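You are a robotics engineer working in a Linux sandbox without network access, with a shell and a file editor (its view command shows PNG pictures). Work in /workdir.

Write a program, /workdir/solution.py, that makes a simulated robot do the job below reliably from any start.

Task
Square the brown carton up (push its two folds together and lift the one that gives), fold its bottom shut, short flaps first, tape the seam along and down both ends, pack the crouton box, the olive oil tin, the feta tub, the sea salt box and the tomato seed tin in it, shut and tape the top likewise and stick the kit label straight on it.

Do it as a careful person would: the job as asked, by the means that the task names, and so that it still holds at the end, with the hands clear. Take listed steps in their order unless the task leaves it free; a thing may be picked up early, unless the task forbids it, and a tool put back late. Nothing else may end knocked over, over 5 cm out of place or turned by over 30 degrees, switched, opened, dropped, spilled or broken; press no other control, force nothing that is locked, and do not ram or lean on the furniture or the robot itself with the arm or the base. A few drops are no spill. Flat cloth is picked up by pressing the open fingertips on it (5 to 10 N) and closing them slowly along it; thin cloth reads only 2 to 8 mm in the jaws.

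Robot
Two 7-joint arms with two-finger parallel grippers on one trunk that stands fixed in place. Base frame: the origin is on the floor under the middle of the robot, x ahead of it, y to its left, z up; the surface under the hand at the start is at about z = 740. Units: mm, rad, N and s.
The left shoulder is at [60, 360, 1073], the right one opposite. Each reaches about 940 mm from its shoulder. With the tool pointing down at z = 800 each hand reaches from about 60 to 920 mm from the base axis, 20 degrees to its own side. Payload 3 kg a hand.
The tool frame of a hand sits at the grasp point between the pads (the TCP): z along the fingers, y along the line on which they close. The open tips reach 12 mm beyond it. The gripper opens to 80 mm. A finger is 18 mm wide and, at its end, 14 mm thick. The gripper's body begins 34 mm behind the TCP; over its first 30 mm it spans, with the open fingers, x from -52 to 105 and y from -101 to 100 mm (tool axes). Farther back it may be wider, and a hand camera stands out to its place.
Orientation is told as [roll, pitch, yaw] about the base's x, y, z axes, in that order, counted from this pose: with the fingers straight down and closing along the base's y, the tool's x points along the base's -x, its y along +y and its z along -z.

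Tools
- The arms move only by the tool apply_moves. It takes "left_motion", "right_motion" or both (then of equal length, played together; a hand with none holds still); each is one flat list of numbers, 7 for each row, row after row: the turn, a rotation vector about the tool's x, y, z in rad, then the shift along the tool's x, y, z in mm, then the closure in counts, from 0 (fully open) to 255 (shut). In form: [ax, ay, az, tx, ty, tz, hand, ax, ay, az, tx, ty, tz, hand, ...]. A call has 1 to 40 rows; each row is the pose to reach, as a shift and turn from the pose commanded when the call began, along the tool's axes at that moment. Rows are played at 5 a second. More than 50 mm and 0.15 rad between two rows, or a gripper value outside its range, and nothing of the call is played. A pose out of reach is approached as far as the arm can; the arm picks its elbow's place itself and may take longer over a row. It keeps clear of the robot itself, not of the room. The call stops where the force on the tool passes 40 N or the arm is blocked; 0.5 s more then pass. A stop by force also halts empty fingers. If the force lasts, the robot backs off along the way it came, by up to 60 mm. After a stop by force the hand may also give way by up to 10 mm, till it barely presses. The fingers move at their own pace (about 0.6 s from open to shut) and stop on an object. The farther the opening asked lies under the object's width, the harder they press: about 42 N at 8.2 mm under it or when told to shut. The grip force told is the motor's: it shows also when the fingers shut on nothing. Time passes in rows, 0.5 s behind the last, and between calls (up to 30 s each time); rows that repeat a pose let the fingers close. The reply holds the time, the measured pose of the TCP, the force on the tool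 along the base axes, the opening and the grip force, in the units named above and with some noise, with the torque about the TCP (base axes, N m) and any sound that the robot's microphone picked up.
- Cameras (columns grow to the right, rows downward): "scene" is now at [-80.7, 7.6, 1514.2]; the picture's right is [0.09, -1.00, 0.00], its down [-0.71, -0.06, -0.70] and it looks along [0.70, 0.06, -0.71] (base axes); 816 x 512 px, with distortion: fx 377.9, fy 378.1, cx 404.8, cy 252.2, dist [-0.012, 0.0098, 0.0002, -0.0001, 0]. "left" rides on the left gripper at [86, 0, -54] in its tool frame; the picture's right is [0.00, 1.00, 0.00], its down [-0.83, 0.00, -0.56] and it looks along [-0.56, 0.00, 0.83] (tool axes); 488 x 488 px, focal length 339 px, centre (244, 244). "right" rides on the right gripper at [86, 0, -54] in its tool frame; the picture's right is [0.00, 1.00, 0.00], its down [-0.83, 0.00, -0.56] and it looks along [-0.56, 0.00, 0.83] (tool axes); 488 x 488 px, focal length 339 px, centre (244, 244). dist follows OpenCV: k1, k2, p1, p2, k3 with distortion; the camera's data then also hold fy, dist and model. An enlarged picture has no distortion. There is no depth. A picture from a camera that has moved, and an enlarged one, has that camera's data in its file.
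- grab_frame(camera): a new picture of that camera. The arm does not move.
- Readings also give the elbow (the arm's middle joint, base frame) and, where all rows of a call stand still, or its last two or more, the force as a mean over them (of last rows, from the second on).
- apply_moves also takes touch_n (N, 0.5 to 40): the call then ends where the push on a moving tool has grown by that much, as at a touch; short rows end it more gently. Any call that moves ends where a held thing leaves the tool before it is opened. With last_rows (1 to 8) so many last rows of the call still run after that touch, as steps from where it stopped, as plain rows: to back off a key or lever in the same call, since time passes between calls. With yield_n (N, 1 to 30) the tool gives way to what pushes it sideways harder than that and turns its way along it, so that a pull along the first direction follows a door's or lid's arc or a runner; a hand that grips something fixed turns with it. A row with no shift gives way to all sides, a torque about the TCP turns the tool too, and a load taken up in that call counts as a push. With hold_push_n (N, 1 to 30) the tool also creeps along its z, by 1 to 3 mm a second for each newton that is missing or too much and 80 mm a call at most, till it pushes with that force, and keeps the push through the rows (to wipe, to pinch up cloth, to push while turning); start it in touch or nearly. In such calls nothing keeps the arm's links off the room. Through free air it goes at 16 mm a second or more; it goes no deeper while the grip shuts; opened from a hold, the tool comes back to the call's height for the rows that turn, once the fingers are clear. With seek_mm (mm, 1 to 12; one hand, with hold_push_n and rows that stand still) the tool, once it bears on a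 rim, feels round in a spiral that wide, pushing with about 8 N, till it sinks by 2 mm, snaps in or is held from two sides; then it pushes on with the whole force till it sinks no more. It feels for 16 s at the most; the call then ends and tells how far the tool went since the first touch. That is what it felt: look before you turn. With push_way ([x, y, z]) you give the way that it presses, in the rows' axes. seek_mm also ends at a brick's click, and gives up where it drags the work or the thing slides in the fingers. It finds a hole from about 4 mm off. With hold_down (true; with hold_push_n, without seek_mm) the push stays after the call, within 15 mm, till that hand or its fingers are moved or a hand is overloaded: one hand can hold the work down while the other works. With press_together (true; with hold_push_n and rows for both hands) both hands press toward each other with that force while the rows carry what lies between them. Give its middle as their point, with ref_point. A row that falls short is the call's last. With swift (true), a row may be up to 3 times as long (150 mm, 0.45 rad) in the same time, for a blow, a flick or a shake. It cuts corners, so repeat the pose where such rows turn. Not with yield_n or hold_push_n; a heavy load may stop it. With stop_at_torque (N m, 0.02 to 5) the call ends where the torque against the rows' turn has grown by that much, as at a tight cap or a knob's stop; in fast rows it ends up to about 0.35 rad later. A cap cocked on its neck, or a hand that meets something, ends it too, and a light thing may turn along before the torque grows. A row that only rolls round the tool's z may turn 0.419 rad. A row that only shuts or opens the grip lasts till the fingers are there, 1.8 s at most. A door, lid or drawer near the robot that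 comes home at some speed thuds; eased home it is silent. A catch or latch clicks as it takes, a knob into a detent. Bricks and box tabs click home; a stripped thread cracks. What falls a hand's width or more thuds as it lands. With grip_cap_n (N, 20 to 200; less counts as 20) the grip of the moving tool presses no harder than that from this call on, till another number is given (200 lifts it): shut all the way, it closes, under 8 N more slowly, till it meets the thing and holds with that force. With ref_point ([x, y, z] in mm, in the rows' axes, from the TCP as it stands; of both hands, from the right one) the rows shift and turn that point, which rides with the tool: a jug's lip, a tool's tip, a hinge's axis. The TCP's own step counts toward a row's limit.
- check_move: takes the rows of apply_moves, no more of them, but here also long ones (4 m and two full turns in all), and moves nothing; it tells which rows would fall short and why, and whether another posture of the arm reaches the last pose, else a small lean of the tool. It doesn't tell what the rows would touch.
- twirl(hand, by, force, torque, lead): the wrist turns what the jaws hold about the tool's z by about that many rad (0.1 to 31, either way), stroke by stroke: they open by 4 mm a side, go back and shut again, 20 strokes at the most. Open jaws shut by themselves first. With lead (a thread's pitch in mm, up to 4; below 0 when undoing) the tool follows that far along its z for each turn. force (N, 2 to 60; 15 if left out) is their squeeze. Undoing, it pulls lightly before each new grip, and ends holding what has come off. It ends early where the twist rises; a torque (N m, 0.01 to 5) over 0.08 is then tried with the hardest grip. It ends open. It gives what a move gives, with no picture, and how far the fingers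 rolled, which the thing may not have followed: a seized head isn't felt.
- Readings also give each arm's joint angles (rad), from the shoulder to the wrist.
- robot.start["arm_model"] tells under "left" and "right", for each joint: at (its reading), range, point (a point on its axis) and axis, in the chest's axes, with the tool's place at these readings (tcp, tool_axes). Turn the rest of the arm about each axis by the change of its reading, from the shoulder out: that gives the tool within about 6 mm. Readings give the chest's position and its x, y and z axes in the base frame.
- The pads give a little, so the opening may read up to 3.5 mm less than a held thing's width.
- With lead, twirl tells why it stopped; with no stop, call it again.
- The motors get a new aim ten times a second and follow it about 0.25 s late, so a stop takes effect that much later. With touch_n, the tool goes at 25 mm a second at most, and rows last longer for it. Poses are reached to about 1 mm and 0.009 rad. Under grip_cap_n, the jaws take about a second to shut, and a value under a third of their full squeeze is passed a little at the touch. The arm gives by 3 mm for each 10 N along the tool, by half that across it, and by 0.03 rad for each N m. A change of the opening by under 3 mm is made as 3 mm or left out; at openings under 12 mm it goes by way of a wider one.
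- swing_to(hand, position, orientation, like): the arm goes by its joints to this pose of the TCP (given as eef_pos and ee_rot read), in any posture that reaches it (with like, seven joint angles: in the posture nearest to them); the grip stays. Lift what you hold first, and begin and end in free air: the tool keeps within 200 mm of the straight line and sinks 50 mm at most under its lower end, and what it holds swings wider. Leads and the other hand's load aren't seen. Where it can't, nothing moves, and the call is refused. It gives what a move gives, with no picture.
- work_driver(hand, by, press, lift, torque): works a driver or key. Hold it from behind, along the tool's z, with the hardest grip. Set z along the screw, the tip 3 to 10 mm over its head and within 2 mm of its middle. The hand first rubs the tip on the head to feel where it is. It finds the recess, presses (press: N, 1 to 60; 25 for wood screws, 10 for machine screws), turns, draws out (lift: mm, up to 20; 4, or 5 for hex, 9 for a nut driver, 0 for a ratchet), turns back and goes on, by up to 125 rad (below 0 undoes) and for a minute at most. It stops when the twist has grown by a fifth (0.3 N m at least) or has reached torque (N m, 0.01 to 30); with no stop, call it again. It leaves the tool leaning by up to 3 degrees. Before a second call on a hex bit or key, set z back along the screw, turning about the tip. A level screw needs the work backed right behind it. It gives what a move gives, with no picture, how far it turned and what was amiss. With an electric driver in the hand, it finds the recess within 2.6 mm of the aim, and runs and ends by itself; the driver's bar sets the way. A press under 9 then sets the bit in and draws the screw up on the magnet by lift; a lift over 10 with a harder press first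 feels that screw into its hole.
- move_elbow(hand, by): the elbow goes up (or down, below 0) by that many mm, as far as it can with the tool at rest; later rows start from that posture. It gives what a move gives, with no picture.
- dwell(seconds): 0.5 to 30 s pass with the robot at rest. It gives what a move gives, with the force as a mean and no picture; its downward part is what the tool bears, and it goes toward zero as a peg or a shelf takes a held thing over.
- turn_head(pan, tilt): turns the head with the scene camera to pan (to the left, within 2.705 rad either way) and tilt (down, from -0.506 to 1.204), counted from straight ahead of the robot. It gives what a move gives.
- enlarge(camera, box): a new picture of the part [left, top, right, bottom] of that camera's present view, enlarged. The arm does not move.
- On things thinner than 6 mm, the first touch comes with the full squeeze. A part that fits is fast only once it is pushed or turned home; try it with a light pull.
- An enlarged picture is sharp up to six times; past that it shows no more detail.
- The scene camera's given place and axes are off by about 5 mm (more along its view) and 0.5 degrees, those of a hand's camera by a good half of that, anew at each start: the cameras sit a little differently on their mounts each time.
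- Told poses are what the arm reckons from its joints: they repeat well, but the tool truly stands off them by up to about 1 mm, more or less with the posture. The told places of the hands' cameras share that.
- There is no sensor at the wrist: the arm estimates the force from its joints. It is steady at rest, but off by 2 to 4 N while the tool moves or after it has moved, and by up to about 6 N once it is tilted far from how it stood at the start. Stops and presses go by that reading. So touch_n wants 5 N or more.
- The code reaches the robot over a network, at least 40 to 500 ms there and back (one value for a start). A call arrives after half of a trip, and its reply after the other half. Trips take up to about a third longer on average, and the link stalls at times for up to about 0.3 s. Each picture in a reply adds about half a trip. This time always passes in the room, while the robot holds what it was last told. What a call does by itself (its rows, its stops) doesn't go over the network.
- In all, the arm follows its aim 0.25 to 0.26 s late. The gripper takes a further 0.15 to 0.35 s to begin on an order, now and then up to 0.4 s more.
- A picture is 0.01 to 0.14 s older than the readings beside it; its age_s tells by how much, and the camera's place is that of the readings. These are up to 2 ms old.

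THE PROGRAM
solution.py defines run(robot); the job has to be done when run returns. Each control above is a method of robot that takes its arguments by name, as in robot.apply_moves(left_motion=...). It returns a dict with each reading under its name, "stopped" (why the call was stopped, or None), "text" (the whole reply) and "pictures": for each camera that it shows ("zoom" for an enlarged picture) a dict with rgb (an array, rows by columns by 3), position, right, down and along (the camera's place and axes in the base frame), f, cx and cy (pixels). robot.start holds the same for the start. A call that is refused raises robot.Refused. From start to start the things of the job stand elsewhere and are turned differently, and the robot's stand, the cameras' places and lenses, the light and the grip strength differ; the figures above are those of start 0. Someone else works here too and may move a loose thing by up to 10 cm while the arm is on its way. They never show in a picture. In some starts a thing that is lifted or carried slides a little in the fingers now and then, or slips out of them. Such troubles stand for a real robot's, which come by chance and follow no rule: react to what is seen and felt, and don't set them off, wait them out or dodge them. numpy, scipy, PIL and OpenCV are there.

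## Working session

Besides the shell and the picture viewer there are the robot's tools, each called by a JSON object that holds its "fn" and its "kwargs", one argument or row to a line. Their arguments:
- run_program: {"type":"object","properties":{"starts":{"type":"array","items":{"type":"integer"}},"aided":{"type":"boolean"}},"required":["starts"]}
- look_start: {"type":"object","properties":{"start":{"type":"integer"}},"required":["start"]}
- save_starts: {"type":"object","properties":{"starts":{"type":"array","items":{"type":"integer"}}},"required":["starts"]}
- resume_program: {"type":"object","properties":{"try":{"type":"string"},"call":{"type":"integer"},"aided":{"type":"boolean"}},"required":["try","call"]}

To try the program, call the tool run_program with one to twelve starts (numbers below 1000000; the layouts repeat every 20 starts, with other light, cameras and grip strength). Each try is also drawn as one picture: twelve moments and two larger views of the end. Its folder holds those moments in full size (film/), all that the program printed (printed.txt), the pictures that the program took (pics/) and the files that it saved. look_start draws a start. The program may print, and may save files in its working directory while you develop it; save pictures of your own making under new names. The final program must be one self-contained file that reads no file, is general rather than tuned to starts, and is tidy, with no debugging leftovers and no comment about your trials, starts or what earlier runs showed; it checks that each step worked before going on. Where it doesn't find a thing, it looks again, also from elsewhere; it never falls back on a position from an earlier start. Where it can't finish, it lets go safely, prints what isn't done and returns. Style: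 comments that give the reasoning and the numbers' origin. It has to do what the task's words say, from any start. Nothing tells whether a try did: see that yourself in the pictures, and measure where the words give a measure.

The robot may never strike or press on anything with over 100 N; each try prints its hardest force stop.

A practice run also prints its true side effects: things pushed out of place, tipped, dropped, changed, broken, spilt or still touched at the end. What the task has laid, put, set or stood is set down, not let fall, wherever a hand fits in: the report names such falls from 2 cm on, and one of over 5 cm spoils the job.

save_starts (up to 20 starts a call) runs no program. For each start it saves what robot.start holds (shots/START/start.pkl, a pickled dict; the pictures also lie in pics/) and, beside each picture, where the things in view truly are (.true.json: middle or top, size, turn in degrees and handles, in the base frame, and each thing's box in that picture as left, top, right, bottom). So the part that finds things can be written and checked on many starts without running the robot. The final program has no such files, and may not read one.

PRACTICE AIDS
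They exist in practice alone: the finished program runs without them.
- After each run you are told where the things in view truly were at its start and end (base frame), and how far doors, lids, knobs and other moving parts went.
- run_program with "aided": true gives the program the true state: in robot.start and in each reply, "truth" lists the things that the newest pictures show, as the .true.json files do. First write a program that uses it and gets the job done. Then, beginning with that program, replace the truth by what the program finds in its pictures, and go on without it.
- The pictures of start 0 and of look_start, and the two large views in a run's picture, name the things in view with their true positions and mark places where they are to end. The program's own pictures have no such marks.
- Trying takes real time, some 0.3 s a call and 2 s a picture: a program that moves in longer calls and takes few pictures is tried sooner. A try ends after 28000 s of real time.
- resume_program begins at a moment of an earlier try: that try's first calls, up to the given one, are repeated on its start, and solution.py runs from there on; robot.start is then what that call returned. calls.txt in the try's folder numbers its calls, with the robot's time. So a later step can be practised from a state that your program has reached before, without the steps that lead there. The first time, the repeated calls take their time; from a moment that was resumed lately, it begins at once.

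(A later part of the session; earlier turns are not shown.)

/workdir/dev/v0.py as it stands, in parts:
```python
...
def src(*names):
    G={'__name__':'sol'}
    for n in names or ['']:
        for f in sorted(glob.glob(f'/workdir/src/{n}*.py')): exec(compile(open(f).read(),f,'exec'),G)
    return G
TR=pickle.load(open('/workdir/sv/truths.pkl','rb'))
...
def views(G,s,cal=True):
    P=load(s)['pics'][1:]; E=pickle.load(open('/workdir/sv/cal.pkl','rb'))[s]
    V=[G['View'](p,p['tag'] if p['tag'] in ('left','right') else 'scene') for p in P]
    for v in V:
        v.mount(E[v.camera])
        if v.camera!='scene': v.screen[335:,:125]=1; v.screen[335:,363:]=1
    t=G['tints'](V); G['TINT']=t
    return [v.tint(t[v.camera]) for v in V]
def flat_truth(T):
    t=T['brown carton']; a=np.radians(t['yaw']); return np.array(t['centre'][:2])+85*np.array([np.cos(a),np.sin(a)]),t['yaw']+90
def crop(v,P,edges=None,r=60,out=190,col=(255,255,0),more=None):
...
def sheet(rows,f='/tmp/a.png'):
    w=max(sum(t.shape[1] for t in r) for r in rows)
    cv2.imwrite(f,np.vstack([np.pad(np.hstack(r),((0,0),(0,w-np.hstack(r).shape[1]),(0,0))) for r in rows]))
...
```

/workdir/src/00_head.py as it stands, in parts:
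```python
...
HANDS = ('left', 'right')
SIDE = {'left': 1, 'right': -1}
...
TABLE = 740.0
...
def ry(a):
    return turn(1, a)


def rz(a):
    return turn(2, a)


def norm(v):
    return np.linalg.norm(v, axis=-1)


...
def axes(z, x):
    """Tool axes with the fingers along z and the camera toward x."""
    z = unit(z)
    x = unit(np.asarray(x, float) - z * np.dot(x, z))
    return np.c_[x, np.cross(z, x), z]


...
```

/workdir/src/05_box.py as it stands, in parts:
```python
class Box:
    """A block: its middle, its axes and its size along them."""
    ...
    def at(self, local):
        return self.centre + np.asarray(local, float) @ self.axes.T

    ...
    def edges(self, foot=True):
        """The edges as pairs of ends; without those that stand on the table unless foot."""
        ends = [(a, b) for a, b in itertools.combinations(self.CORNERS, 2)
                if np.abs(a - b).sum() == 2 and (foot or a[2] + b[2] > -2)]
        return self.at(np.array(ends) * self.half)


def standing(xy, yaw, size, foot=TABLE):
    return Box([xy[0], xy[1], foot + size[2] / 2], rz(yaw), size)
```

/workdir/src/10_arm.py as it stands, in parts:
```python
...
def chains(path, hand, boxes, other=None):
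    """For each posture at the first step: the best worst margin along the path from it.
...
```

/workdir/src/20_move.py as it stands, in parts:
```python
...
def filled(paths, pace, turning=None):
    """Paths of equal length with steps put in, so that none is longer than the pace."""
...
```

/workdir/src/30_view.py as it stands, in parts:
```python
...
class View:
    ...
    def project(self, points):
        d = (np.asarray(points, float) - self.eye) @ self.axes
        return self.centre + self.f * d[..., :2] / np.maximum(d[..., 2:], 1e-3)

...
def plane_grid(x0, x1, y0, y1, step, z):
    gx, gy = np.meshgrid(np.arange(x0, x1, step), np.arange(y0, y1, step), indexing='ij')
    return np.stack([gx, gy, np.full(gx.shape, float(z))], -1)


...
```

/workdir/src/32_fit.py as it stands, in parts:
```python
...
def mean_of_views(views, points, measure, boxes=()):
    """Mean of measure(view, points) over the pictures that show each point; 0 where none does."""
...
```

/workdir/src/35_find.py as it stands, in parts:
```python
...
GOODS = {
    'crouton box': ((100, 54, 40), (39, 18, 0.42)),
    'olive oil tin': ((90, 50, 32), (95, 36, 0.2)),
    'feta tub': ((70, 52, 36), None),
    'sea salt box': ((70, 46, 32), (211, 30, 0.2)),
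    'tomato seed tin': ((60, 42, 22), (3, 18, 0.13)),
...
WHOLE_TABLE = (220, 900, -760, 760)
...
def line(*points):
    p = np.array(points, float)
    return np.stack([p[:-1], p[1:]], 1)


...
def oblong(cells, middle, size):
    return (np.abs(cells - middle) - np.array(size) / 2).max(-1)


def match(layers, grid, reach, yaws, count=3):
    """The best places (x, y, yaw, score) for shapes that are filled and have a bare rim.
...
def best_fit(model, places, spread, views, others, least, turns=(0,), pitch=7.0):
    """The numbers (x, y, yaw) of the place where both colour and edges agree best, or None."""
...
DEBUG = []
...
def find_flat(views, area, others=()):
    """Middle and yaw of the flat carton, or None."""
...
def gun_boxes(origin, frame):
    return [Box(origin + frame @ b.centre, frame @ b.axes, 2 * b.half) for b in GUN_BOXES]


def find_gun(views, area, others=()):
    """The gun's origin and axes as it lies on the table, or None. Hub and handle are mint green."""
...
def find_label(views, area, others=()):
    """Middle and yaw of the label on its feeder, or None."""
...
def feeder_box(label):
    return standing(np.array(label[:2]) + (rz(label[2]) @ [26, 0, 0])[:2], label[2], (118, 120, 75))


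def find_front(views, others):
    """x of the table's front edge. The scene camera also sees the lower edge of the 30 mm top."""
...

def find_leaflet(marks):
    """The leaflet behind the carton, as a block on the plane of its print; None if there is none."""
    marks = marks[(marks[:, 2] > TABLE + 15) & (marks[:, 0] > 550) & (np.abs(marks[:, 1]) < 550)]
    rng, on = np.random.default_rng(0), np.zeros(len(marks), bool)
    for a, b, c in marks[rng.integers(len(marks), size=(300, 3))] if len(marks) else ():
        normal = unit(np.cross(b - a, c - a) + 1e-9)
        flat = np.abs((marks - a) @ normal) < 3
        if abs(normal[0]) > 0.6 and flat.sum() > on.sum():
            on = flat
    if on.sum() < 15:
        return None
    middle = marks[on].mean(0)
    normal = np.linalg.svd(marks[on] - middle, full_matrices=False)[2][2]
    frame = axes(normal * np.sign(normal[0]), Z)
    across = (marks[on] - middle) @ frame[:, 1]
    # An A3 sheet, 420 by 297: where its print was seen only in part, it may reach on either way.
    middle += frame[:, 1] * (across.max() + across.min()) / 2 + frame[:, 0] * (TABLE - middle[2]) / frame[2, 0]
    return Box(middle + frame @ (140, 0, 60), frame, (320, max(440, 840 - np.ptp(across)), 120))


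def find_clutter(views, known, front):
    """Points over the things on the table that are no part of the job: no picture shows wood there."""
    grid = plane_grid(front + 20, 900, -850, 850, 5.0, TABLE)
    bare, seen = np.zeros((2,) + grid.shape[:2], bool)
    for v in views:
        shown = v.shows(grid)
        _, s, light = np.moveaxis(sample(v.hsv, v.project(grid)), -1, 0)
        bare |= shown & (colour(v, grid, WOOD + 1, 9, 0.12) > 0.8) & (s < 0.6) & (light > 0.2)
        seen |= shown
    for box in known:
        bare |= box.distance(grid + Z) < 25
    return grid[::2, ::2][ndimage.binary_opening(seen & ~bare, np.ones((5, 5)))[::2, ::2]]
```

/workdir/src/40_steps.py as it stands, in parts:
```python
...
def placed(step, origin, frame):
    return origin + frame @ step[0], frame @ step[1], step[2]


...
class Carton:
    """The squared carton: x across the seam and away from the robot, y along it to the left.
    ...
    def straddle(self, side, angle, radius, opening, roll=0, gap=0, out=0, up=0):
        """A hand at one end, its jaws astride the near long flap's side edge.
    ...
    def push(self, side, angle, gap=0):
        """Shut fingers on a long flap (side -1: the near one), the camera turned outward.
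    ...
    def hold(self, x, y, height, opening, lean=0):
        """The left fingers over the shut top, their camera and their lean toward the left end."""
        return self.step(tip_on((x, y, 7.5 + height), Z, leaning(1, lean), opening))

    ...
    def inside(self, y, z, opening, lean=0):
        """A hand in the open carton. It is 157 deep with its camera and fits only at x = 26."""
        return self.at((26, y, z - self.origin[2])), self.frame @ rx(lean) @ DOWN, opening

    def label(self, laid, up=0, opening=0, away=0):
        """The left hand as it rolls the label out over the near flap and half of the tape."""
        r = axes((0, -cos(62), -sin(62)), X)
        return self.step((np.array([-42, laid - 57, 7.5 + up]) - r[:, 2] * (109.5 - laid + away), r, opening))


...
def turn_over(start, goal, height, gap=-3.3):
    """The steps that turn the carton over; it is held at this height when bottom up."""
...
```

View /workdir/start0/pics/000_scene.png

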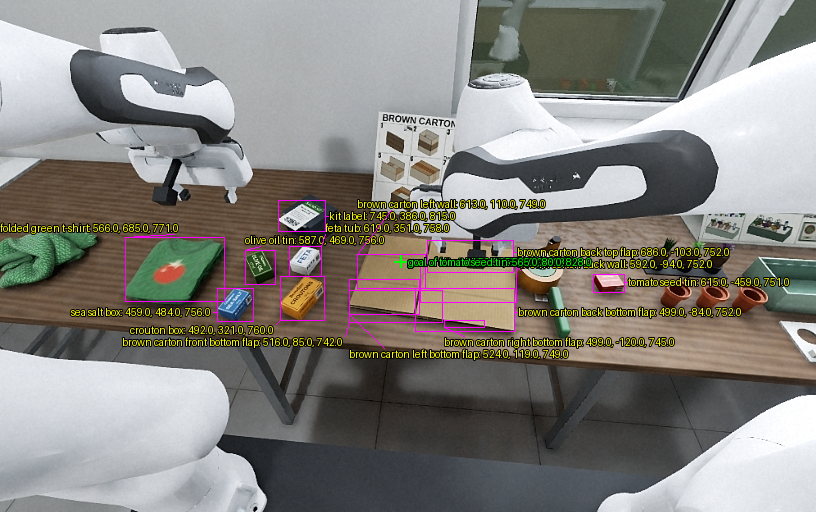

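```bash
cd /workdir; for f in pack e31 e33 e34 layouts vall sv; do echo "#### $f"; cat dev/$f.py; done; ls runs | tail -3; ls runs/$(ls runs | tail -1)
```

```text
#### pack
QL=np.array([-0.218,-0.354,0.016,2.436,0.009,1.061,-0.204])
def inbox(k,al,z,g,lean=0,x=26):
    return k.O*[1,1,0]+k.Q@[x,al,z],k.Q@Rx(rad(lean))@R0,g
def pick(b,h,c,yaw,w,top):
    R=Rz(rad((yaw+90)%180-90))@R0; p=np.array([*c,top-9.])
    b.go(**{h:([*b.cmd[h][0][:2],1010],None)}); b.go(**{h:([*c,1010],R,gv(min(80,w+24)))}); b.go(**{h:(p+[0,0,40],)}); b.go(**{h:(p,)},step=12,hold=1)
    b.go(**{h:(None,None,255)},hold=6,grip_cap_n=20); b.go(**{h:(p+[0,0,20],)},step=10); b.go(**{h:([*c,1010],)}); b.show('picked')
def put(b,h,k,w,hgt,s,base=743.5):
    def st(tag,P,**kw):
        b.play({h:P+P[-1:]},**kw); print(tag,*np.round(k.Q.T@(b.pose(h)[0]-k.O*[1,1,0])).astype(int),'F',*np.round(k.Q.T@b.F(h)).astype(int),'o',b.last[h+'_opening'],heard(b),end='; ')
        if b.last['stopped']: b.go(**{h:inbox(k,0,850,100)}); b.go(**{h:inbox(k,0,1000,100)}); b.pic(h,'s09'); raise SystemExit
    b.go(**{h:inbox(k,0,1010,255)}); b.go(**{h:inbox(k,0,910,255)})
    z=max(base+hgt-9+1.5+(5 if s else 0),779)
    st('in',[inbox(k,0,v,255) for v in list(np.arange(905,870,-5))+list(np.arange(860,z+14,-15))+[z+14]])
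    st('dn',[inbox(k,s*18,z+d,255,s*6) for d in (14,9,5,2,0)])
    st('op',[inbox(k,s*18,z,gv(w+14),s*6)]*3)
    top=base+hgt+3.5
    if s:
        st('up',[inbox(k,s*18,top+22,gv(w+14),s*6)]); b.go(**{h:(None,None,255)},grip_cap_n=200); st('sh',[inbox(k,-s*26,top+22,255,-s*15)]*2)
        st('beh',[inbox(k,-s*26,v,255,-s*15) for v in np.linspace(top+15,783,7)],touch_n=8)
        e=min(15,118-w-54)
        st('psh',[inbox(k,np.interp(u,[0,1],[-s*26,0]),783-3*u,255,-s*15*(1-u)) for u in np.linspace(0,1,5)]+[inbox(k,s*e*u,780,int(255*(1-u))) for u in np.linspace(0,1,9)]+[inbox(k,s*e,780,0)]*2)
    st('out',[inbox(k,0,top+25,gv(w+14))]+[inbox(k,0,v,gv(w+14)) for v in (850,880,910,950,1010)])
#### e31
def run(robot):
    b=B(robot); b.g={'left':0,'right':0}
    k=Box((490,-50),10,835); C=[490,-50,850]
    boxes=[(np.array([490,-50,835.]),k.Q,np.array([90,125,95])),(np.array([790,-110,870.]),np.eye(3),np.array([100,215,140]))]
    b.go(left=(b.cmd['left'][0]+[0,30,100],),right=(b.cmd['right'][0]+[0,-30,100],))
    jmove(b,'right',QL,boxes); jmove(b,'left',QL,boxes)
    pick(b,'left',(306,213),175,54,780); put(b,'left',k,54,40,1); J(b); b.pic('left','s01')
    pick(b,'left',(449,220),-157,52,776); put(b,'left',k,52,36,-1); b.pic('left','s02')
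    pick(b,'left',(323,390),52,50,772); put(b,'left',k,50,32,0)
    pick(b,'left',(461,337),-136,46,772); put(b,'left',k,46,32,0,775.5)
    b.go(left=([480,400,1050],))
    pick(b,'right',(303,-574),-4,42,762); put(b,'right',k,42,22,0,807.5); b.pic('right','s03')
    b.go(right=([480,-400,1050],)); b.n=3; snap(b,'end',C,200,125)
#### e33
def run(robot):
    b=B(robot); b.g={'left':0,'right':0}
    k=Box((470,-53),29,922.5)
    boxes=[(np.array([470,-53,835.]),k.Q,np.array([90,125,95])),(np.array([790,-110,870.]),np.eye(3),np.array([100,215,140]))]
    b.go(left=(b.cmd['left'][0]+[0,20,140],),right=(b.cmd['right'][0]+[0,-20,140],))
    p,R=campose(np.array([600,-30,1030.]),[520,250,815],[0,0,1]); q,m=cands(p,R,'right'); print(m.max())
    ph=rad(50); z=np.array([np.cos(ph),0,-np.sin(ph)])
    best=[]
    for sg in (1,):
        RL=frame(z,[0,sg,0]); tip=np.array([497+16,250,815.]); pL=tip-12*z
        best.append(best_path([(pL+[-60,0,80],RL),(pL+[-30,0,0],RL),(pL,RL),(pL+[-30,0,80],RL)],'left')+(RL,))
    print([x[0] for x in best]); m2,Q,RL=max(best,key=lambda x:x[0])
    jmove(b,'left',Q[0],boxes,end=(pL+[-60,0,80],RL))
    jmove(b,'right',q[m.argmax()],boxes,end=(p,R))
    def look(n):
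        c=b.pic('right'); b.zoom('right',boxat(c,b.cmd['left'][0]+[30,0,-15],200),n); b.show(n); print(heard(b))
    b.go(left=(pL+[-25,0,25],RL,gv(28)),hold=3); b.go(left=(pL+[-25,0,0],),step=5,hold=1); look('s01')
    b.go(left=(pL,),step=4,hold=1); look('s02')
    b.go(left=(None,None,255),hold=3); look('s03')
    b.go(left=(pL+[0,0,20],),step=4,hold=1); print(heard(b)); look('s04')
    b.go(left=(pL+[10,0,60],),step=6,hold=1); print(heard(b)); look('s05')
    b.go(left=(pL+[10,0,130],),step=8,hold=3); print(heard(b)); look('s06'); b.pic('left','s07'); b.pic('right','s08')
#### e34
def run(robot):
    b=B(robot); b.g={'left':255,'right':0}
    k=Box((470,-53),29,922.5); C=[450,-60,940]
    boxes=[(np.array([470,-53,835.]),k.Q,np.array([90,125,95])),(np.array([790,-110,870.]),np.eye(3),np.array([100,215,140]))]
    jmove(b,'right',np.array([-0.218,-0.354,0.016,2.436,0.009,1.061,-0.204]),boxes)
    ph=rad(62); z=np.array([0,-np.cos(ph),-np.sin(ph)]); R=frame(z,[1,0,0]); X=-42
    def lay(s,up=0,g=255,back=0):
        H=np.array([X,-57+s,7.5+up])-z*(85.5-s)
        return k.W(H-z*(24+back),R,g)
    P=[lay(0,40),lay(0),lay(40),lay(85.5)]
    m,Q=best_path([p[:2] for p in P],'left'); print(m)
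    b.go(left=(b.cmd['left'][0]+[0,0,120],))
    jmove(b,'left',Q[0],boxes,load=np.array([[0,0,40,40],[0,0,85,40.]]),end=P[0][:2])
    def st(n,P):
        b.play({'left':P+P[-1:]}); snap(b,n,C,120,75); T=truth(robot.enlarge(camera='scene',box=[int(v) for v in boxat(b.sc,C,60,40)]),'kit label'); print(heard(b),T and (np.round(k.Q.T@(T['centre']-k.O)),T['yaw'],T['tilt']))
    st('near',[lay(0,u) for u in (25,12,6)])
    st('touch',[lay(0,u) for u in (3,0,-1)]+[lay(s,-1) for s in (5,10,15)])
    st('half',[lay(s,-1) for s in np.arange(20,56,5)])
    st('laid',[lay(s,-0.5) for s in np.arange(60.5,86,5)])
    st('open',[lay(85.5,0,gv(12))]*4)
    st('back',[lay(85.5,0,gv(12),d) for d in (3,6,10,15,20,30,40)])
    st('gone',[lay(185.5,150,gv(12),40)])
#### layouts
import sys,json,pickle,glob,numpy as np,cv2
sys.path.insert(0,'/workdir/dev')
from sv import load
def truths():
    out={}
    for s in range(20):
        T=dict(load(s)['truth'])
        for f in glob.glob(f'/workdir/shots/{s}/pics/*.true.json'):
            for t in json.load(open(f))['things']: T.setdefault(t['name'],t)
        out[s]=T
    return out
if __name__=='__main__':
    A=truths(); pickle.dump(A,open('/workdir/sv/truths.pkl','wb'))
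    tiles=[]
    for s,T in A.items():
        k=0.26; im=np.full((270,390,3),255,np.uint8)
        P=lambda p:(int(195-k*p[1]),int(300-k*p[0]))
        def rect(c,l,w,yaw,col):
            a=np.radians(yaw); u=np.array([np.cos(a),np.sin(a)]); v=np.array([-u[1],u[0]]); c=np.array(c[:2])
            cv2.polylines(im,[np.array([P(c+u*l/2*i+v*w/2*j) for i,j in ((1,1),(1,-1),(-1,-1),(-1,1))])],True,col,1,cv2.LINE_AA)
        for x in range(200,1101,100): cv2.line(im,P((x,750)),P((x,-750)),(235,235,235) if x!=500 else (200,200,200))
        cv2.line(im,P((200,0)),P((1100,0)),(200,200,200))
        cols={'crouton box':(0,140,255),'olive oil tin':(0,120,0),'feta tub':(200,150,150),'sea salt box':(255,0,0),'tomato seed tin':(0,0,255),'green tape gun':(120,160,0)}
        for n,t in T.items():
            if n=='brown carton':
                a=np.radians(t['yaw']); c=np.array(t['centre'][:2])+85*np.array([np.cos(a),np.sin(a)]); rect(c,410,271,t['yaw'],(40,90,150))
            elif 'size' in t and len(t['size'])==3 and 'carton' not in n: rect(t['centre'],t['size'][0],t['size'][1],t['yaw'],cols.get(n,(90,90,90)))
        cv2.putText(im,str(s),(5,20),0,0.6,(0,0,0),1); cv2.rectangle(im,(0,0),(389,269),(0,0,0)); tiles.append(im)
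    cv2.imwrite('/tmp/lay.png',np.vstack([np.hstack(tiles[i:i+4]) for i in range(0,20,4)]))
#### vall
from v0 import *
G=src('00','05','30','32','35'); globals().update(G)
np.set_printoptions(precision=1,suppress=True,linewidth=200)
def dbg():
    d=sorted(DEBUG[1:],key=lambda q:-q[0]*min(q[1],.2)); DEBUG[:]=[0]
    return ('q%.2f f%.2f'%d[0] if d else '')+('/%.2f %.2f'%d[1] if len(d)>1 else '          ')
M=pickle.load(open('/tmp/marks.pkl','rb')); DEBUG.append(0); tiles=[]; W={}
for s in range(20):
    V=views(G,s); T=TR[s]; t0=time.time(); o=[]
    x=find_flat(V,(200,960,-560,460)); p,R=find_gun(V,WHOLE_TABLE); l=find_label(V,WHOLE_TABLE); dbg()
    oth=gun_boxes(p,R)+[feeder_box(l)]; w=[]; B={}
    for n in GOODS:
        B[n]=b=find_good(n,V,WHOLE_TABLE,oth); t=T[n]; d=dbg()
        w.append('%.0f/%.0f '%(norm(b.centre[:2]-t['centre'][:2]),abs(wrap(np.degrees(rotvec(b.axes)[2])-t['yaw'],180)))+d[1:5] if b else 'none')
        if b is None or norm(b.centre[:2]-t['centre'][:2])>8: B[n]=standing(t['centre'],t['yaw'],t['size'])
    known=oth+list(B.values())+[standing(x,x[2],(274,412,12))]
    G['MARKS']=M[s]; _,marks=calibrate(V); leaf=find_leaflet(marks); assert leaf,len(marks); front=find_front(V,known); cl=find_clutter(V,known+[leaf],front)
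    W[s]=dict(flat=x,gun=(p,R),label=l,goods={n:(b.centre,np.degrees(rotvec(b.axes)[2])) for n,b in B.items()},front=front,leaf=(leaf.centre,leaf.axes,2*leaf.half),clutter=cl)
    print('%2d'%s,*w,'%.0f'%front,'%.0f'%(2*leaf.half[1]),sep=' | ')
    grid=plane_grid(150,1100,-900,900,5,TABLE); sc=[v for v in V if v.camera=='scene']
    rgb=np.stack([mean_of_views(sc,grid,lambda v,p:sample(v.rgb,v.project(p))[:,k]) for k in range(3)],-1).astype(np.uint8)
    m=leaf.distance(grid)<0; rgb[m]=rgb[m]//2+np.array([127,0,0],np.uint8); rgb[((cl[:,0]-150)/5).astype(int),((cl[:,1]+900)/5).astype(int)]=[0,0,255]
    rgb[int((front-150)/5)]=[0,255,0]; tiles.append(rgb[::-1,::-1,::-1])
pickle.dump(W,open('/workdir/sv/found.pkl','wb'))
cv2.imwrite('/tmp/a.png',np.vstack([np.hstack(tiles[i:i+4]) for i in range(0,20,4)]))
#### sv
import pickle,cv2,numpy as np
def load(s):
    D=pickle.load(open(f'/workdir/sv/{s}.pkl','rb'))
    for p in D['pics']: p['rgb']=cv2.imdecode(p['rgb'],1)
    return D
063_start18
063_start19
064_start0
calls.txt
film
film.png
pics
printed.txt
solution.py
survey2.pkl
```

```bash
cd /workdir; cat > /tmp/t.py <<'E'
from v0 import *
for s in range(20):
    T=TR[s]; f,y=flat_truth(T)
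    sh={'crouton box':'cr','olive oil tin':'oil','feta tub':'fe','sea salt box':'sa','tomato seed tin':'to','kit label':'lab','tape gun':'gun'}
    print(s,'flat %.0f %.0f %.0f'%(*f,y),*['%s %.0f %.0f %.0f'%(sh[n],*T[n]['centre'][:2],T[n]['yaw']) for n in sh if n in T],sep='|')
print(list(TR[0].keys()))
print({k:v for k,v in TR[0].items() if 'goal' in k or k=='brown carton' or k=='kit label'})
E
./py /tmp/t.py
```

```text
0|flat 601 -10 -6|cr 492 321 -22|oil 587 469 -142|fe 619 351 -16|sa 459 484 -13|to 615 -459 -80|lab 745 386 -123
1|flat 526 52 11|cr 337 300 -90|oil 407 422 167|fe 436 326 173|sa 517 467 128|to 409 -481 133|lab 630 371 -110
2|flat 469 -30 0|cr 381 219 -172|oil 372 395 -105|fe 470 442 61|sa 500 321 -105|to 444 -480 -121|lab 604 300 -90
3|flat 500 -17 18|cr 367 305 94|oil 340 504 75|fe 682 144 -105|sa 514 451 94|to 341 -470 -102|lab 624 312 -86
4|flat 419 -80 0|cr 308 208 171|oil 323 390 52|fe 449 220 -157|sa 461 337 -136|to 303 -574 -4|lab 554 250 -90
5|flat 451 74 7|cr 444 377 -10|oil 410 487 -56|fe 586 334 7|sa 511 492 11|to 452 -438 -84|lab 633 450 -90
6|flat 460 -11 14|cr 488 268 18|oil 455 385 98|fe 560 428 161|sa 661 156 -101|to 422 -479 -116|lab 695 320 -115
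7|flat 496 41 25|cr 435 322 87|oil 555 365 139|fe 640 493 -170|sa 410 568 32|to 560 -419 141|lab 695 339 -71
8|flat 530 -61 1|cr 461 245 66|oil 567 353 -102|fe 562 242 115|sa 752 124 -23|to 453 -524 164|lab 698 310 -94
9|flat 554 71 17|cr 418 368 -11|oil 629 536 -41|fe 414 465 -56|sa 588 373 86|to 461 -409 2|lab 720 395 -126
10|flat 741 -239 0|cr 746 221 -165|oil 519 145 -6|fe 544 -26 -50|sa 631 261 43|to 497 -309 132|lab 774 77 -104
11|flat 419 20 0|cr 413 291 168|oil 321 483 -131|fe 496 473 -54|sa 609 171 27|to 381 -463 57|lab 554 350 -90
12|flat 619 -30 0|cr 534 260 0|oil 655 313 -93|fe 575 447 -165|sa 730 203 -1|to 470 -521 21|lab 754 300 -90
13|flat 469 -80 0|cr 374 187 36|oil 361 344 -58|fe 463 369 -172|sa 513 194 99|to 400 -553 172|lab 604 250 -90
14|flat 437 -24 2|cr 441 299 -103|oil 365 485 16|fe 673 104 -51|sa 501 472 175|to 386 -515 0|lab 580 367 -98
15|flat 564 -45 23|cr 490 248 -46|oil 479 348 0|fe 601 359 -175|sa 460 438 -67|to 452 -467 76|lab 732 285 -69
16|flat 610 -66 4|cr 520 271 6|oil 401 -16 63|fe 400 352 -31|sa 479 440 162|to 470 -491 132|lab 718 261 -106
17|flat 501 -72 1|cr 500 380 73|oil 652 407 -177|fe 573 205 180|sa 402 381 -8|to 601 -519 91|lab 736 265 -71
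18|flat 629 -1 5|cr 516 283 151|oil 446 436 -56|fe 658 319 -27|sa 672 451 35|to 572 -492 -116|lab 791 322 -106
19|flat 519 120 0|cr 580 583 -88|oil 451 560 -74|fe 538 455 91|sa 467 450 -105|to 442 -364 16|lab 654 450 -90
['brown carton', 'crouton box', 'brown carton inside', 'olive oil tin', 'feta tub', 'sea salt box', 'tomato seed tin', 'kit label', 'planter pot', 'folded green t-shirt', 'green tape gun', 'brown carton right bottom flap', 'brown carton left bottom flap', 'brown carton back bottom flap', 'brown carton front bottom flap', 'brown carton back wall', 'brown carton left wall', 'brown carton right wall', 'label feeder', 'brown carton back top flap', 'brown carton right top flap']
{'brown carton': {'name': 'brown carton', 'centre': [610.0, 75.0, 742.0], 'size': [240.0, 101.0, 4.0], 'yaw': -96.0, 'tilt': 0, 'foot_top_z': [740.0, 743.0]}, 'kit label': {'name': 'kit label', 'centre': [745.0, 386.0, 815.0], 'size': [76.0, 114.0, 0.0], 'yaw': -123.0, 'tilt': 0, 'foot_top_z': [814.0, 816.0]}}
```

```bash
cd /workdir; ./py dev/layouts.py; ls /tmp/lay.png; cat runs/064_start0/printed.txt | head; cat runs/064_start0/calls.txt | head -30
```

```text
/tmp/lay.png
{'stopped': None, 'text': 'every row is in reach', 'every row is in reach': '', 'pictures': {}}
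{'stopped': None, 'text': 'left hand would fall short: row 1, 2 (row 1: the arm is stretched; short by 79.0 mm and 0.0 rad; no clear posture reaches the last pose from here)', 'left hand would fall short': 'row 1, 2 (row 1: the arm is stretched; short by 79.0 mm and 0.0 rad; no clear posture reaches the last pose from here)', 'pictures': {}}
1 3.6 s apply_moves
2 4.7 s turn_head
3 4.8 s grab_frame
4 4.8 s enlarge
5 5.0 s enlarge
6 5.1 s enlarge
7 6.5 s apply_moves
8 6.5 s grab_frame
9 6.6 s grab_frame
10 8.8 s apply_moves
11 8.9 s grab_frame
12 9.0 s grab_frame
13 11.4 s apply_moves
14 11.5 s grab_frame
15 11.6 s grab_frame
16 14.2 s apply_moves
17 14.2 s grab_frame
18 14.3 s grab_frame
19 17.3 s apply_moves
20 17.4 s grab_frame
21 17.5 s grab_frame
22 19.9 s apply_moves
23 19.9 s grab_frame
24 20.0 s grab_frame
25 20.3 s check_move
26 20.4 s check_move
```

View /tmp/lay.png

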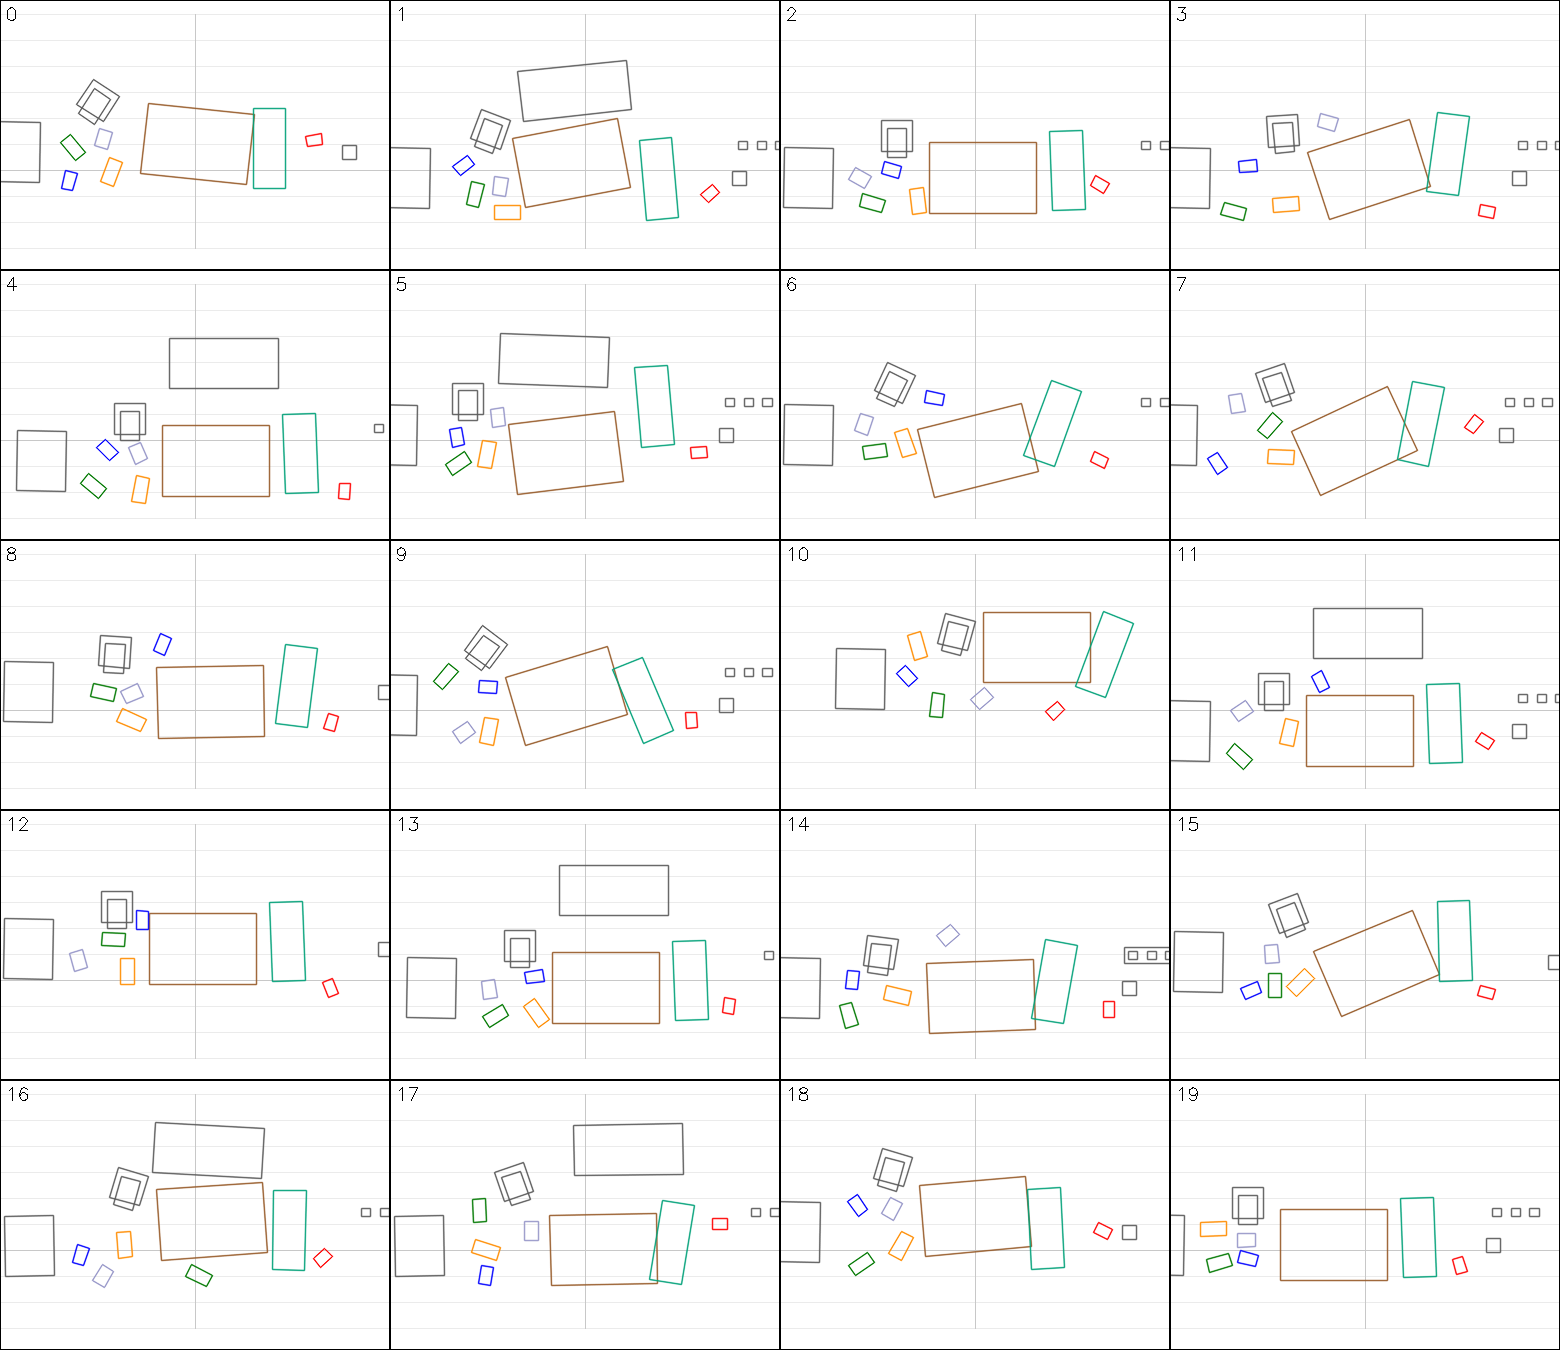

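```bash
cd /workdir; python - <<'E'
import re
s=open('src/35_find.py').read()
a=s.index('def find_leaflet'); b=s.index('def find_clutter')
s=s[:a]+'''def leaflet_box(x):
    """The leaflet is an A3 sheet that leans back by 27 degrees; x tells its foot's middle and its yaw."""
    frame = rz(x[2]) @ ry(27)
    return Box(np.r_[x[:2], TABLE + 2] + frame @ (60, 0, 148.5), frame, (120, 420, 297))


def find_leaflet(views, others):
    """The block of the leaflet and its stand, or None."""
    def model(x):
        return line(*leaflet_box(x).at(np.array([(-1, 1, 1), (-1, 1, -1), (-1, -1, -1), (-1, -1, 1), (-1, 1, 1)])
                                       * (60, 210, 148.5))), []

    # From the robot's head the sheet covers the table behind its foot.
    grid = plane_grid(500, 1200, -700, 700, 8.0, TABLE)
    image = mean_of_views([v for v in views if v.camera == 'scene'], grid, whiteness)
    places = match([(image, lambda c: oblong(c, (30, 0), (60, 440)))], grid, 230, np.arange(-21, 22, 3), 4)
    x = best_fit(model, places, (8, 12, 2), views, others, 0.4, pitch=15)
    return None if x is None else leaflet_box(x)


'''+s[b:]
open('src/35_find.py','w').write(s)
E
cat > /tmp/t.py <<'E'
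from v0 import *
G=src('00','05','30','32','35'); globals().update(G)
DEBUG.append(0); tiles=[]
for s in range(20):
    V=views(G,s); T=TR[s]; del DEBUG[1:]
    b=find_leaflet(V,[]); t=[v for k,v in T.items() if 'leaf' in k or 'instr' in k or 'guide' in k]
    f=flat_truth(T)[0]
    print(s,None if b is None else (np.round(b.at((-60,0,-148.5))[:2]-f),round(np.degrees(np.arctan2(-b.axes[0,1],b.axes[1,1])))),[np.round(d,2).tolist() for d in DEBUG[1:]],[(x['centre'],x['yaw']) for x in t])
    sc=[v for v in V if v.camera=='scene']
    P=np.r_[f+[250,0],830] if b is None else b.at((-60,0,0))
    v=min(sc,key=lambda v:norm(v.project(P)-v.size/2))
    tiles.append(crop(v,P,None if b is None else b.edges(),r=330,out=260))
sheet([tiles[i:i+5] for i in range(0,20,5)])
E
./py /tmp/t.py
```

```text
0 (array([244.,  11.]), -7) [[0.74, 0.61], [0.55, 0.57], [0.54, 0.54], [0.44, 0.5]] []
1 (array([183., -21.]), 5) [[0.67, 0.52], [0.51, 0.4], [0.42, 0.38], [0.44, 0.36]] [([805.0, 39.0, 873.0], -84.0)]
2 (array([276., -30.]), 0) [[0.85, 0.58], [0.28, 0.53], [0.35, 0.49], [0.24, 0.49]] []
3 (array([254.,  28.]), 4) [[0.79, 0.47], [0.23, 0.38], [0.56, 0.37], [0.62, 0.37]] []
4 (array([279., -30.]), 0) [[0.79, 0.56], [0.57, 0.46], [0.55, 0.41], [0.52, 0.37]] [([793.0, -110.0, 873.0], -90.0)]
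5 (array([260.,  48.]), -2) [[0.7, 0.52], [0.57, 0.43], [0.47, 0.41], [0.43, 0.37]] [([806.0, 119.0, 873.0], -92.0)]
6 (array([330., -49.]), -3) [[0.76, 0.58], [0.61, 0.47], [0.6, 0.47], [0.58, 0.45]] []
7 (array([290.,   7.]), -7) [[0.83, 0.54], [0.55, 0.42], [0.62, 0.42], [0.5, 0.39]] []
8 (array([306.,  72.]), -2) [[0.77, 0.7], [0.59, 0.57], [0.52, 0.53], [0.56, 0.47]] []
9 (array([208., -83.]), -9) [[0.78, 0.51], [0.29, 0.49], [0.26, 0.45], [0.29, 0.42]] []
10 (array([170., -64.]), -1) [[0.86, 0.78], [0.71, 0.62], [0.75, 0.62], [0.62, 0.55]] []
11 (array([278., -29.]), 0) [[0.38, 0.58], [0.69, 0.58], [0.35, 0.55], [0.3, 0.53]] [([793.0, -10.0, 873.0], -90.0)]
12 None [[0.17, 0.18], [0.2, 0.17], [0.17, 0.17], [0.16, 0.15]] []
13 (array([278., -29.]), 0) [[0.77, 0.58], [0.56, 0.47], [0.54, 0.43], [0.51, 0.39]] [([843.0, -110.0, 873.0], -90.0)]
14 (array([328.,  44.]), 3) [[0.75, 0.51], [0.53, 0.42], [0.54, 0.4], [0.47, 0.37]] []
15 (array([305.,  10.]), -2) [[0.8, 0.53], [0.53, 0.45], [0.56, 0.4], [0.54, 0.36]] []
16 (array([176.,  18.]), -3) [[0.81, 0.55], [0.3, 0.52], [0.3, 0.48], [0.24, 0.47]] [([882.0, -53.0, 873.0], -93.0)]
17 (array([289., -99.]), 1) [[0.86, 0.69], [0.56, 0.54], [0.66, 0.53], [0.62, 0.52]] [([885.0, -168.0, 873.0], -89.0)]
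18 (array([154., -53.]), 4) [[0.59, 0.74], [0.48, 0.58], [0.47, 0.56], [0.48, 0.52]] []
19 (array([278., -30.]), 0) [[0.48, 0.57], [0.49, 0.54], [0.85, 0.53], [0.4, 0.48]] []
```

View /tmp/a.png

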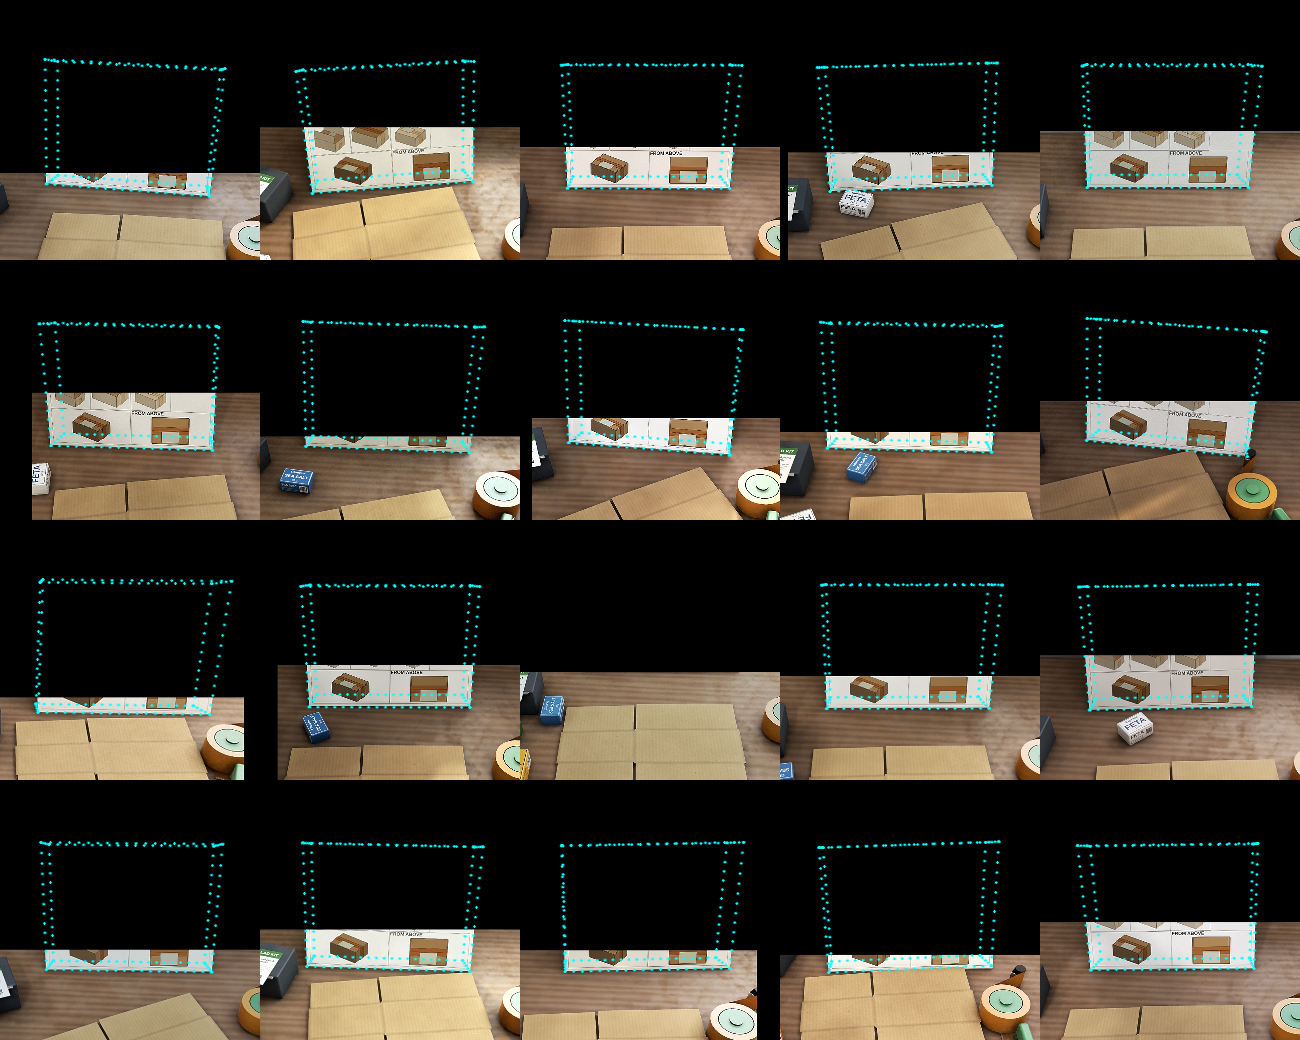

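```bash
cd /workdir; cat > dev/vall.py <<'E'
from v0 import *
G=src('00','05','30','32','35'); globals().update(G)
W={}
for s in range(20):
    V=views(G,s); T=TR[s]
    x=find_flat(V,(200,960,-560,460)); p,R=find_gun(V,WHOLE_TABLE); l=find_label(V,WHOLE_TABLE)
    oth=gun_boxes(p,R)+[feeder_box(l)]
    B={n:standing(T[n]['centre'],T[n]['yaw'],T[n]['size']) for n in GOODS}
    known=oth+list(B.values())+[standing(x,x[2],(274,412,12))]
    leaf=find_leaflet(V,known) or leaflet_box(np.array([x[0]+278,x[1]-30,0])); front=find_front(V,known); cl=find_clutter(V,known+[leaf],front)
    W[s]=dict(flat=x,gun=(p,R),label=l,goods={n:(T[n]['centre'],T[n]['yaw']) for n in GOODS},front=front,leaf=(leaf.centre,leaf.axes,2*leaf.half),clutter=cl)
    print(s,round(front),end=' | ')
pickle.dump(W,open('/workdir/sv/found.pkl','wb'))
E
./py dev/vall.py
cat > /tmp/t.py <<'E'
from v0 import *
G=src('00','05','10','20','40'); globals().update(G)
def paths(c):
    P={}
    for h in HANDS:
        s=SIDE[h]
        p=[c.straddle(s,0,35,24,gap=40,up=100),c.straddle(s,0,35,24,gap=40),c.straddle(s,89.5,22.5,0),c.straddle(s,89.5,22.5,0,38)]
        p+=[c.straddle(s,89.5,22.5,0,34,up=42),c.straddle(s,89.5,22.5,0,54,up=42),c.straddle(s,89.5,22.5,0,54,up=42,out=50)] if s>0 else [c.straddle(s,89.5,22.5,0,34,up=25,out=50)]
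        P['st'+h[0]]=h,p
    P['pl']='left',[c.push(1,0,45),c.push(1,45),c.push(1,90)]
    P['pr']='right',[c.push(-1,53,60),c.push(-1,90)]
    P['ho']='left',[c.hold(0,105,70,70,50),c.hold(0,105,0,70,50)]
    P['tp']='right',[placed(GUN_GRIP,*c.gun(*w)) for w in TAPE_WAY]
    if c.bottom_up:
        for i,h in enumerate(HANDS): P['f'+h[0]]=h,[s[i] for s in turn_over(c,Carton(c.xy,c.yaw,False),865)]
    else:
        P['lab']='left',[c.label(0,40),c.label(85.5)]
        for h in HANDS: P['in'+h[0]]=h,[c.inside(0,1000,0),c.inside(0,785,0)]
    return P
def mg(c):
    o={}
    for k,(h,p) in paths(c).items():
        q,m=chains(filled([p],80,0.3)[0],h,[]); o[k]=m.max() if len(m) else -1
    k=min(o,key=o.get); return '%5.2f%-3s'%(o[k],k)
t0=time.time()
for up in (True,False):
  for psi in (-10,5,20,35):
    print('bottom_up' if up else 'upright',psi,' y=-250..150')
    for x in (400,480,560,640,720):
        print(x,*[mg(Carton((x,y),psi,up)) for y in (-250,-150,-50,50,150)])
print(time.time()-t0)
E
./py /tmp/t.py
```

```text
0 385 | 1 285 | 2 284 | 3 285 | 4 235 | 5 335 | 6 335 | 7 335 | 8 387 | 9 336 | 10 435 | 11 237 | 12 435 | 13 286 | 14 286 | 15 386 | 16 334 | 17 336 | 18 384 | 19 335 | bottom_up -10  y=-250..150
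400 -1.00pl  -1.00str -1.00tp  -1.00tp  -1.00tp 
480 -1.00pl  -1.00pl   0.02tp  -1.00tp  -1.00tp 
560 -1.00pl  -1.00pl  -1.00pl  -1.00pl  -1.00tp 
640 -1.00pl  -1.00pl  -1.00pl  -1.00pl  -1.00pl 
720 -1.00stl -1.00pl  -1.00pl  -1.00pl  -1.00pl 
bottom_up 5  y=-250..150
400 -1.00pl   0.04tp   0.01tp  -1.00stl -1.00stl
480 -1.00pl  -1.00pl   0.17stl  0.14stl -1.00tp 
560 -1.00pl  -1.00pl  -1.00pl   0.39stl -1.00tp 
640 -1.00pl  -1.00pl  -1.00pl  -1.00pl  -1.00pl 
720 -1.00pl  -1.00pl  -1.00pl  -1.00pl  -1.00pl 
bottom_up 20  y=-250..150
400 -1.00pr   0.06pr   0.03stl  0.01stl -1.00stl
480 -1.00pl   0.25pr   0.23stl  0.19stl -1.00stl
560 -1.00pl  -1.00pl   0.45tp   0.19stl  0.17stl
640 -1.00pl  -1.00pl  -1.00pl  -1.00pl  -1.00pl 
720 -1.00str -1.00pl  -1.00pl  -1.00pl  -1.00pl 
bottom_up 35  y=-250..150
400 -1.00stl -1.00stl -1.00stl -1.00stl -1.00stl
480 -1.00fl  -1.00fl   0.02stl -1.00stl  0.04fl 
560 -1.00pl  -1.00fl   0.14stl  0.20stl  0.24stl
640 -1.00str -1.00pl  -1.00pl  -1.00fr  -1.00str
720 -1.00str -1.00str -1.00str -1.00str -1.00str
upright -10  y=-250..150
400 -1.00pl  -1.00str -1.00tp  -1.00tp  -1.00tp 
480 -1.00pl  -1.00pl  -0.64tp  -1.00tp  -1.00tp 
560 -1.00pl  -1.00pl  -1.00pl  -1.00tp  -1.00tp 
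640 -1.00pl  -1.00pl  -1.00pl  -1.00pl  -1.00pl 
720 -1.00stl -1.00pl  -1.00pl  -1.00pl  -1.00pl 
upright 5  y=-250..150
400 -0.79tp  -1.00tp  -1.00tp  -1.00stl -1.00tp 
480 -1.00pl   0.11tp   0.12tp   0.15stl -1.00tp 
560 -1.00pl  -1.00pl  -1.00pl   0.21tp  -1.00tp 
640 -1.00pl  -1.00pl  -1.00pl  -1.00pl  -1.00pl 
720 -1.00pl  -1.00pl  -1.00pl  -1.00pl  -1.00pl 
upright 20  y=-250..150
400 -1.00stl -1.00stl  0.03stl  0.01stl -1.00stl
480 -1.00pl   0.13stl  0.16tp   0.14tp  -1.00stl
560 -1.00pl  -1.00pl   0.21tp   0.17tp   0.16stl
640 -1.00pl  -1.00pl  -1.00pl  -1.00pl  -1.00tp 
720 -1.00str -1.00pl  -1.00pl  -1.00pl  -1.00pl 
upright 35  y=-250..150
400 -1.00stl -1.00stl -1.00stl -1.00stl -1.00stl
480 -1.00stl -1.00stl -1.00stl -1.00stl  0.04stl
560 -1.00stl -1.00stl -1.00stl  0.18stl  0.25stl
640 -1.00str -1.00pl   0.16stl  0.36stl -1.00str
720 -1.00str -1.00str -1.00str -1.00str -1.00str
14.350070714950562
```

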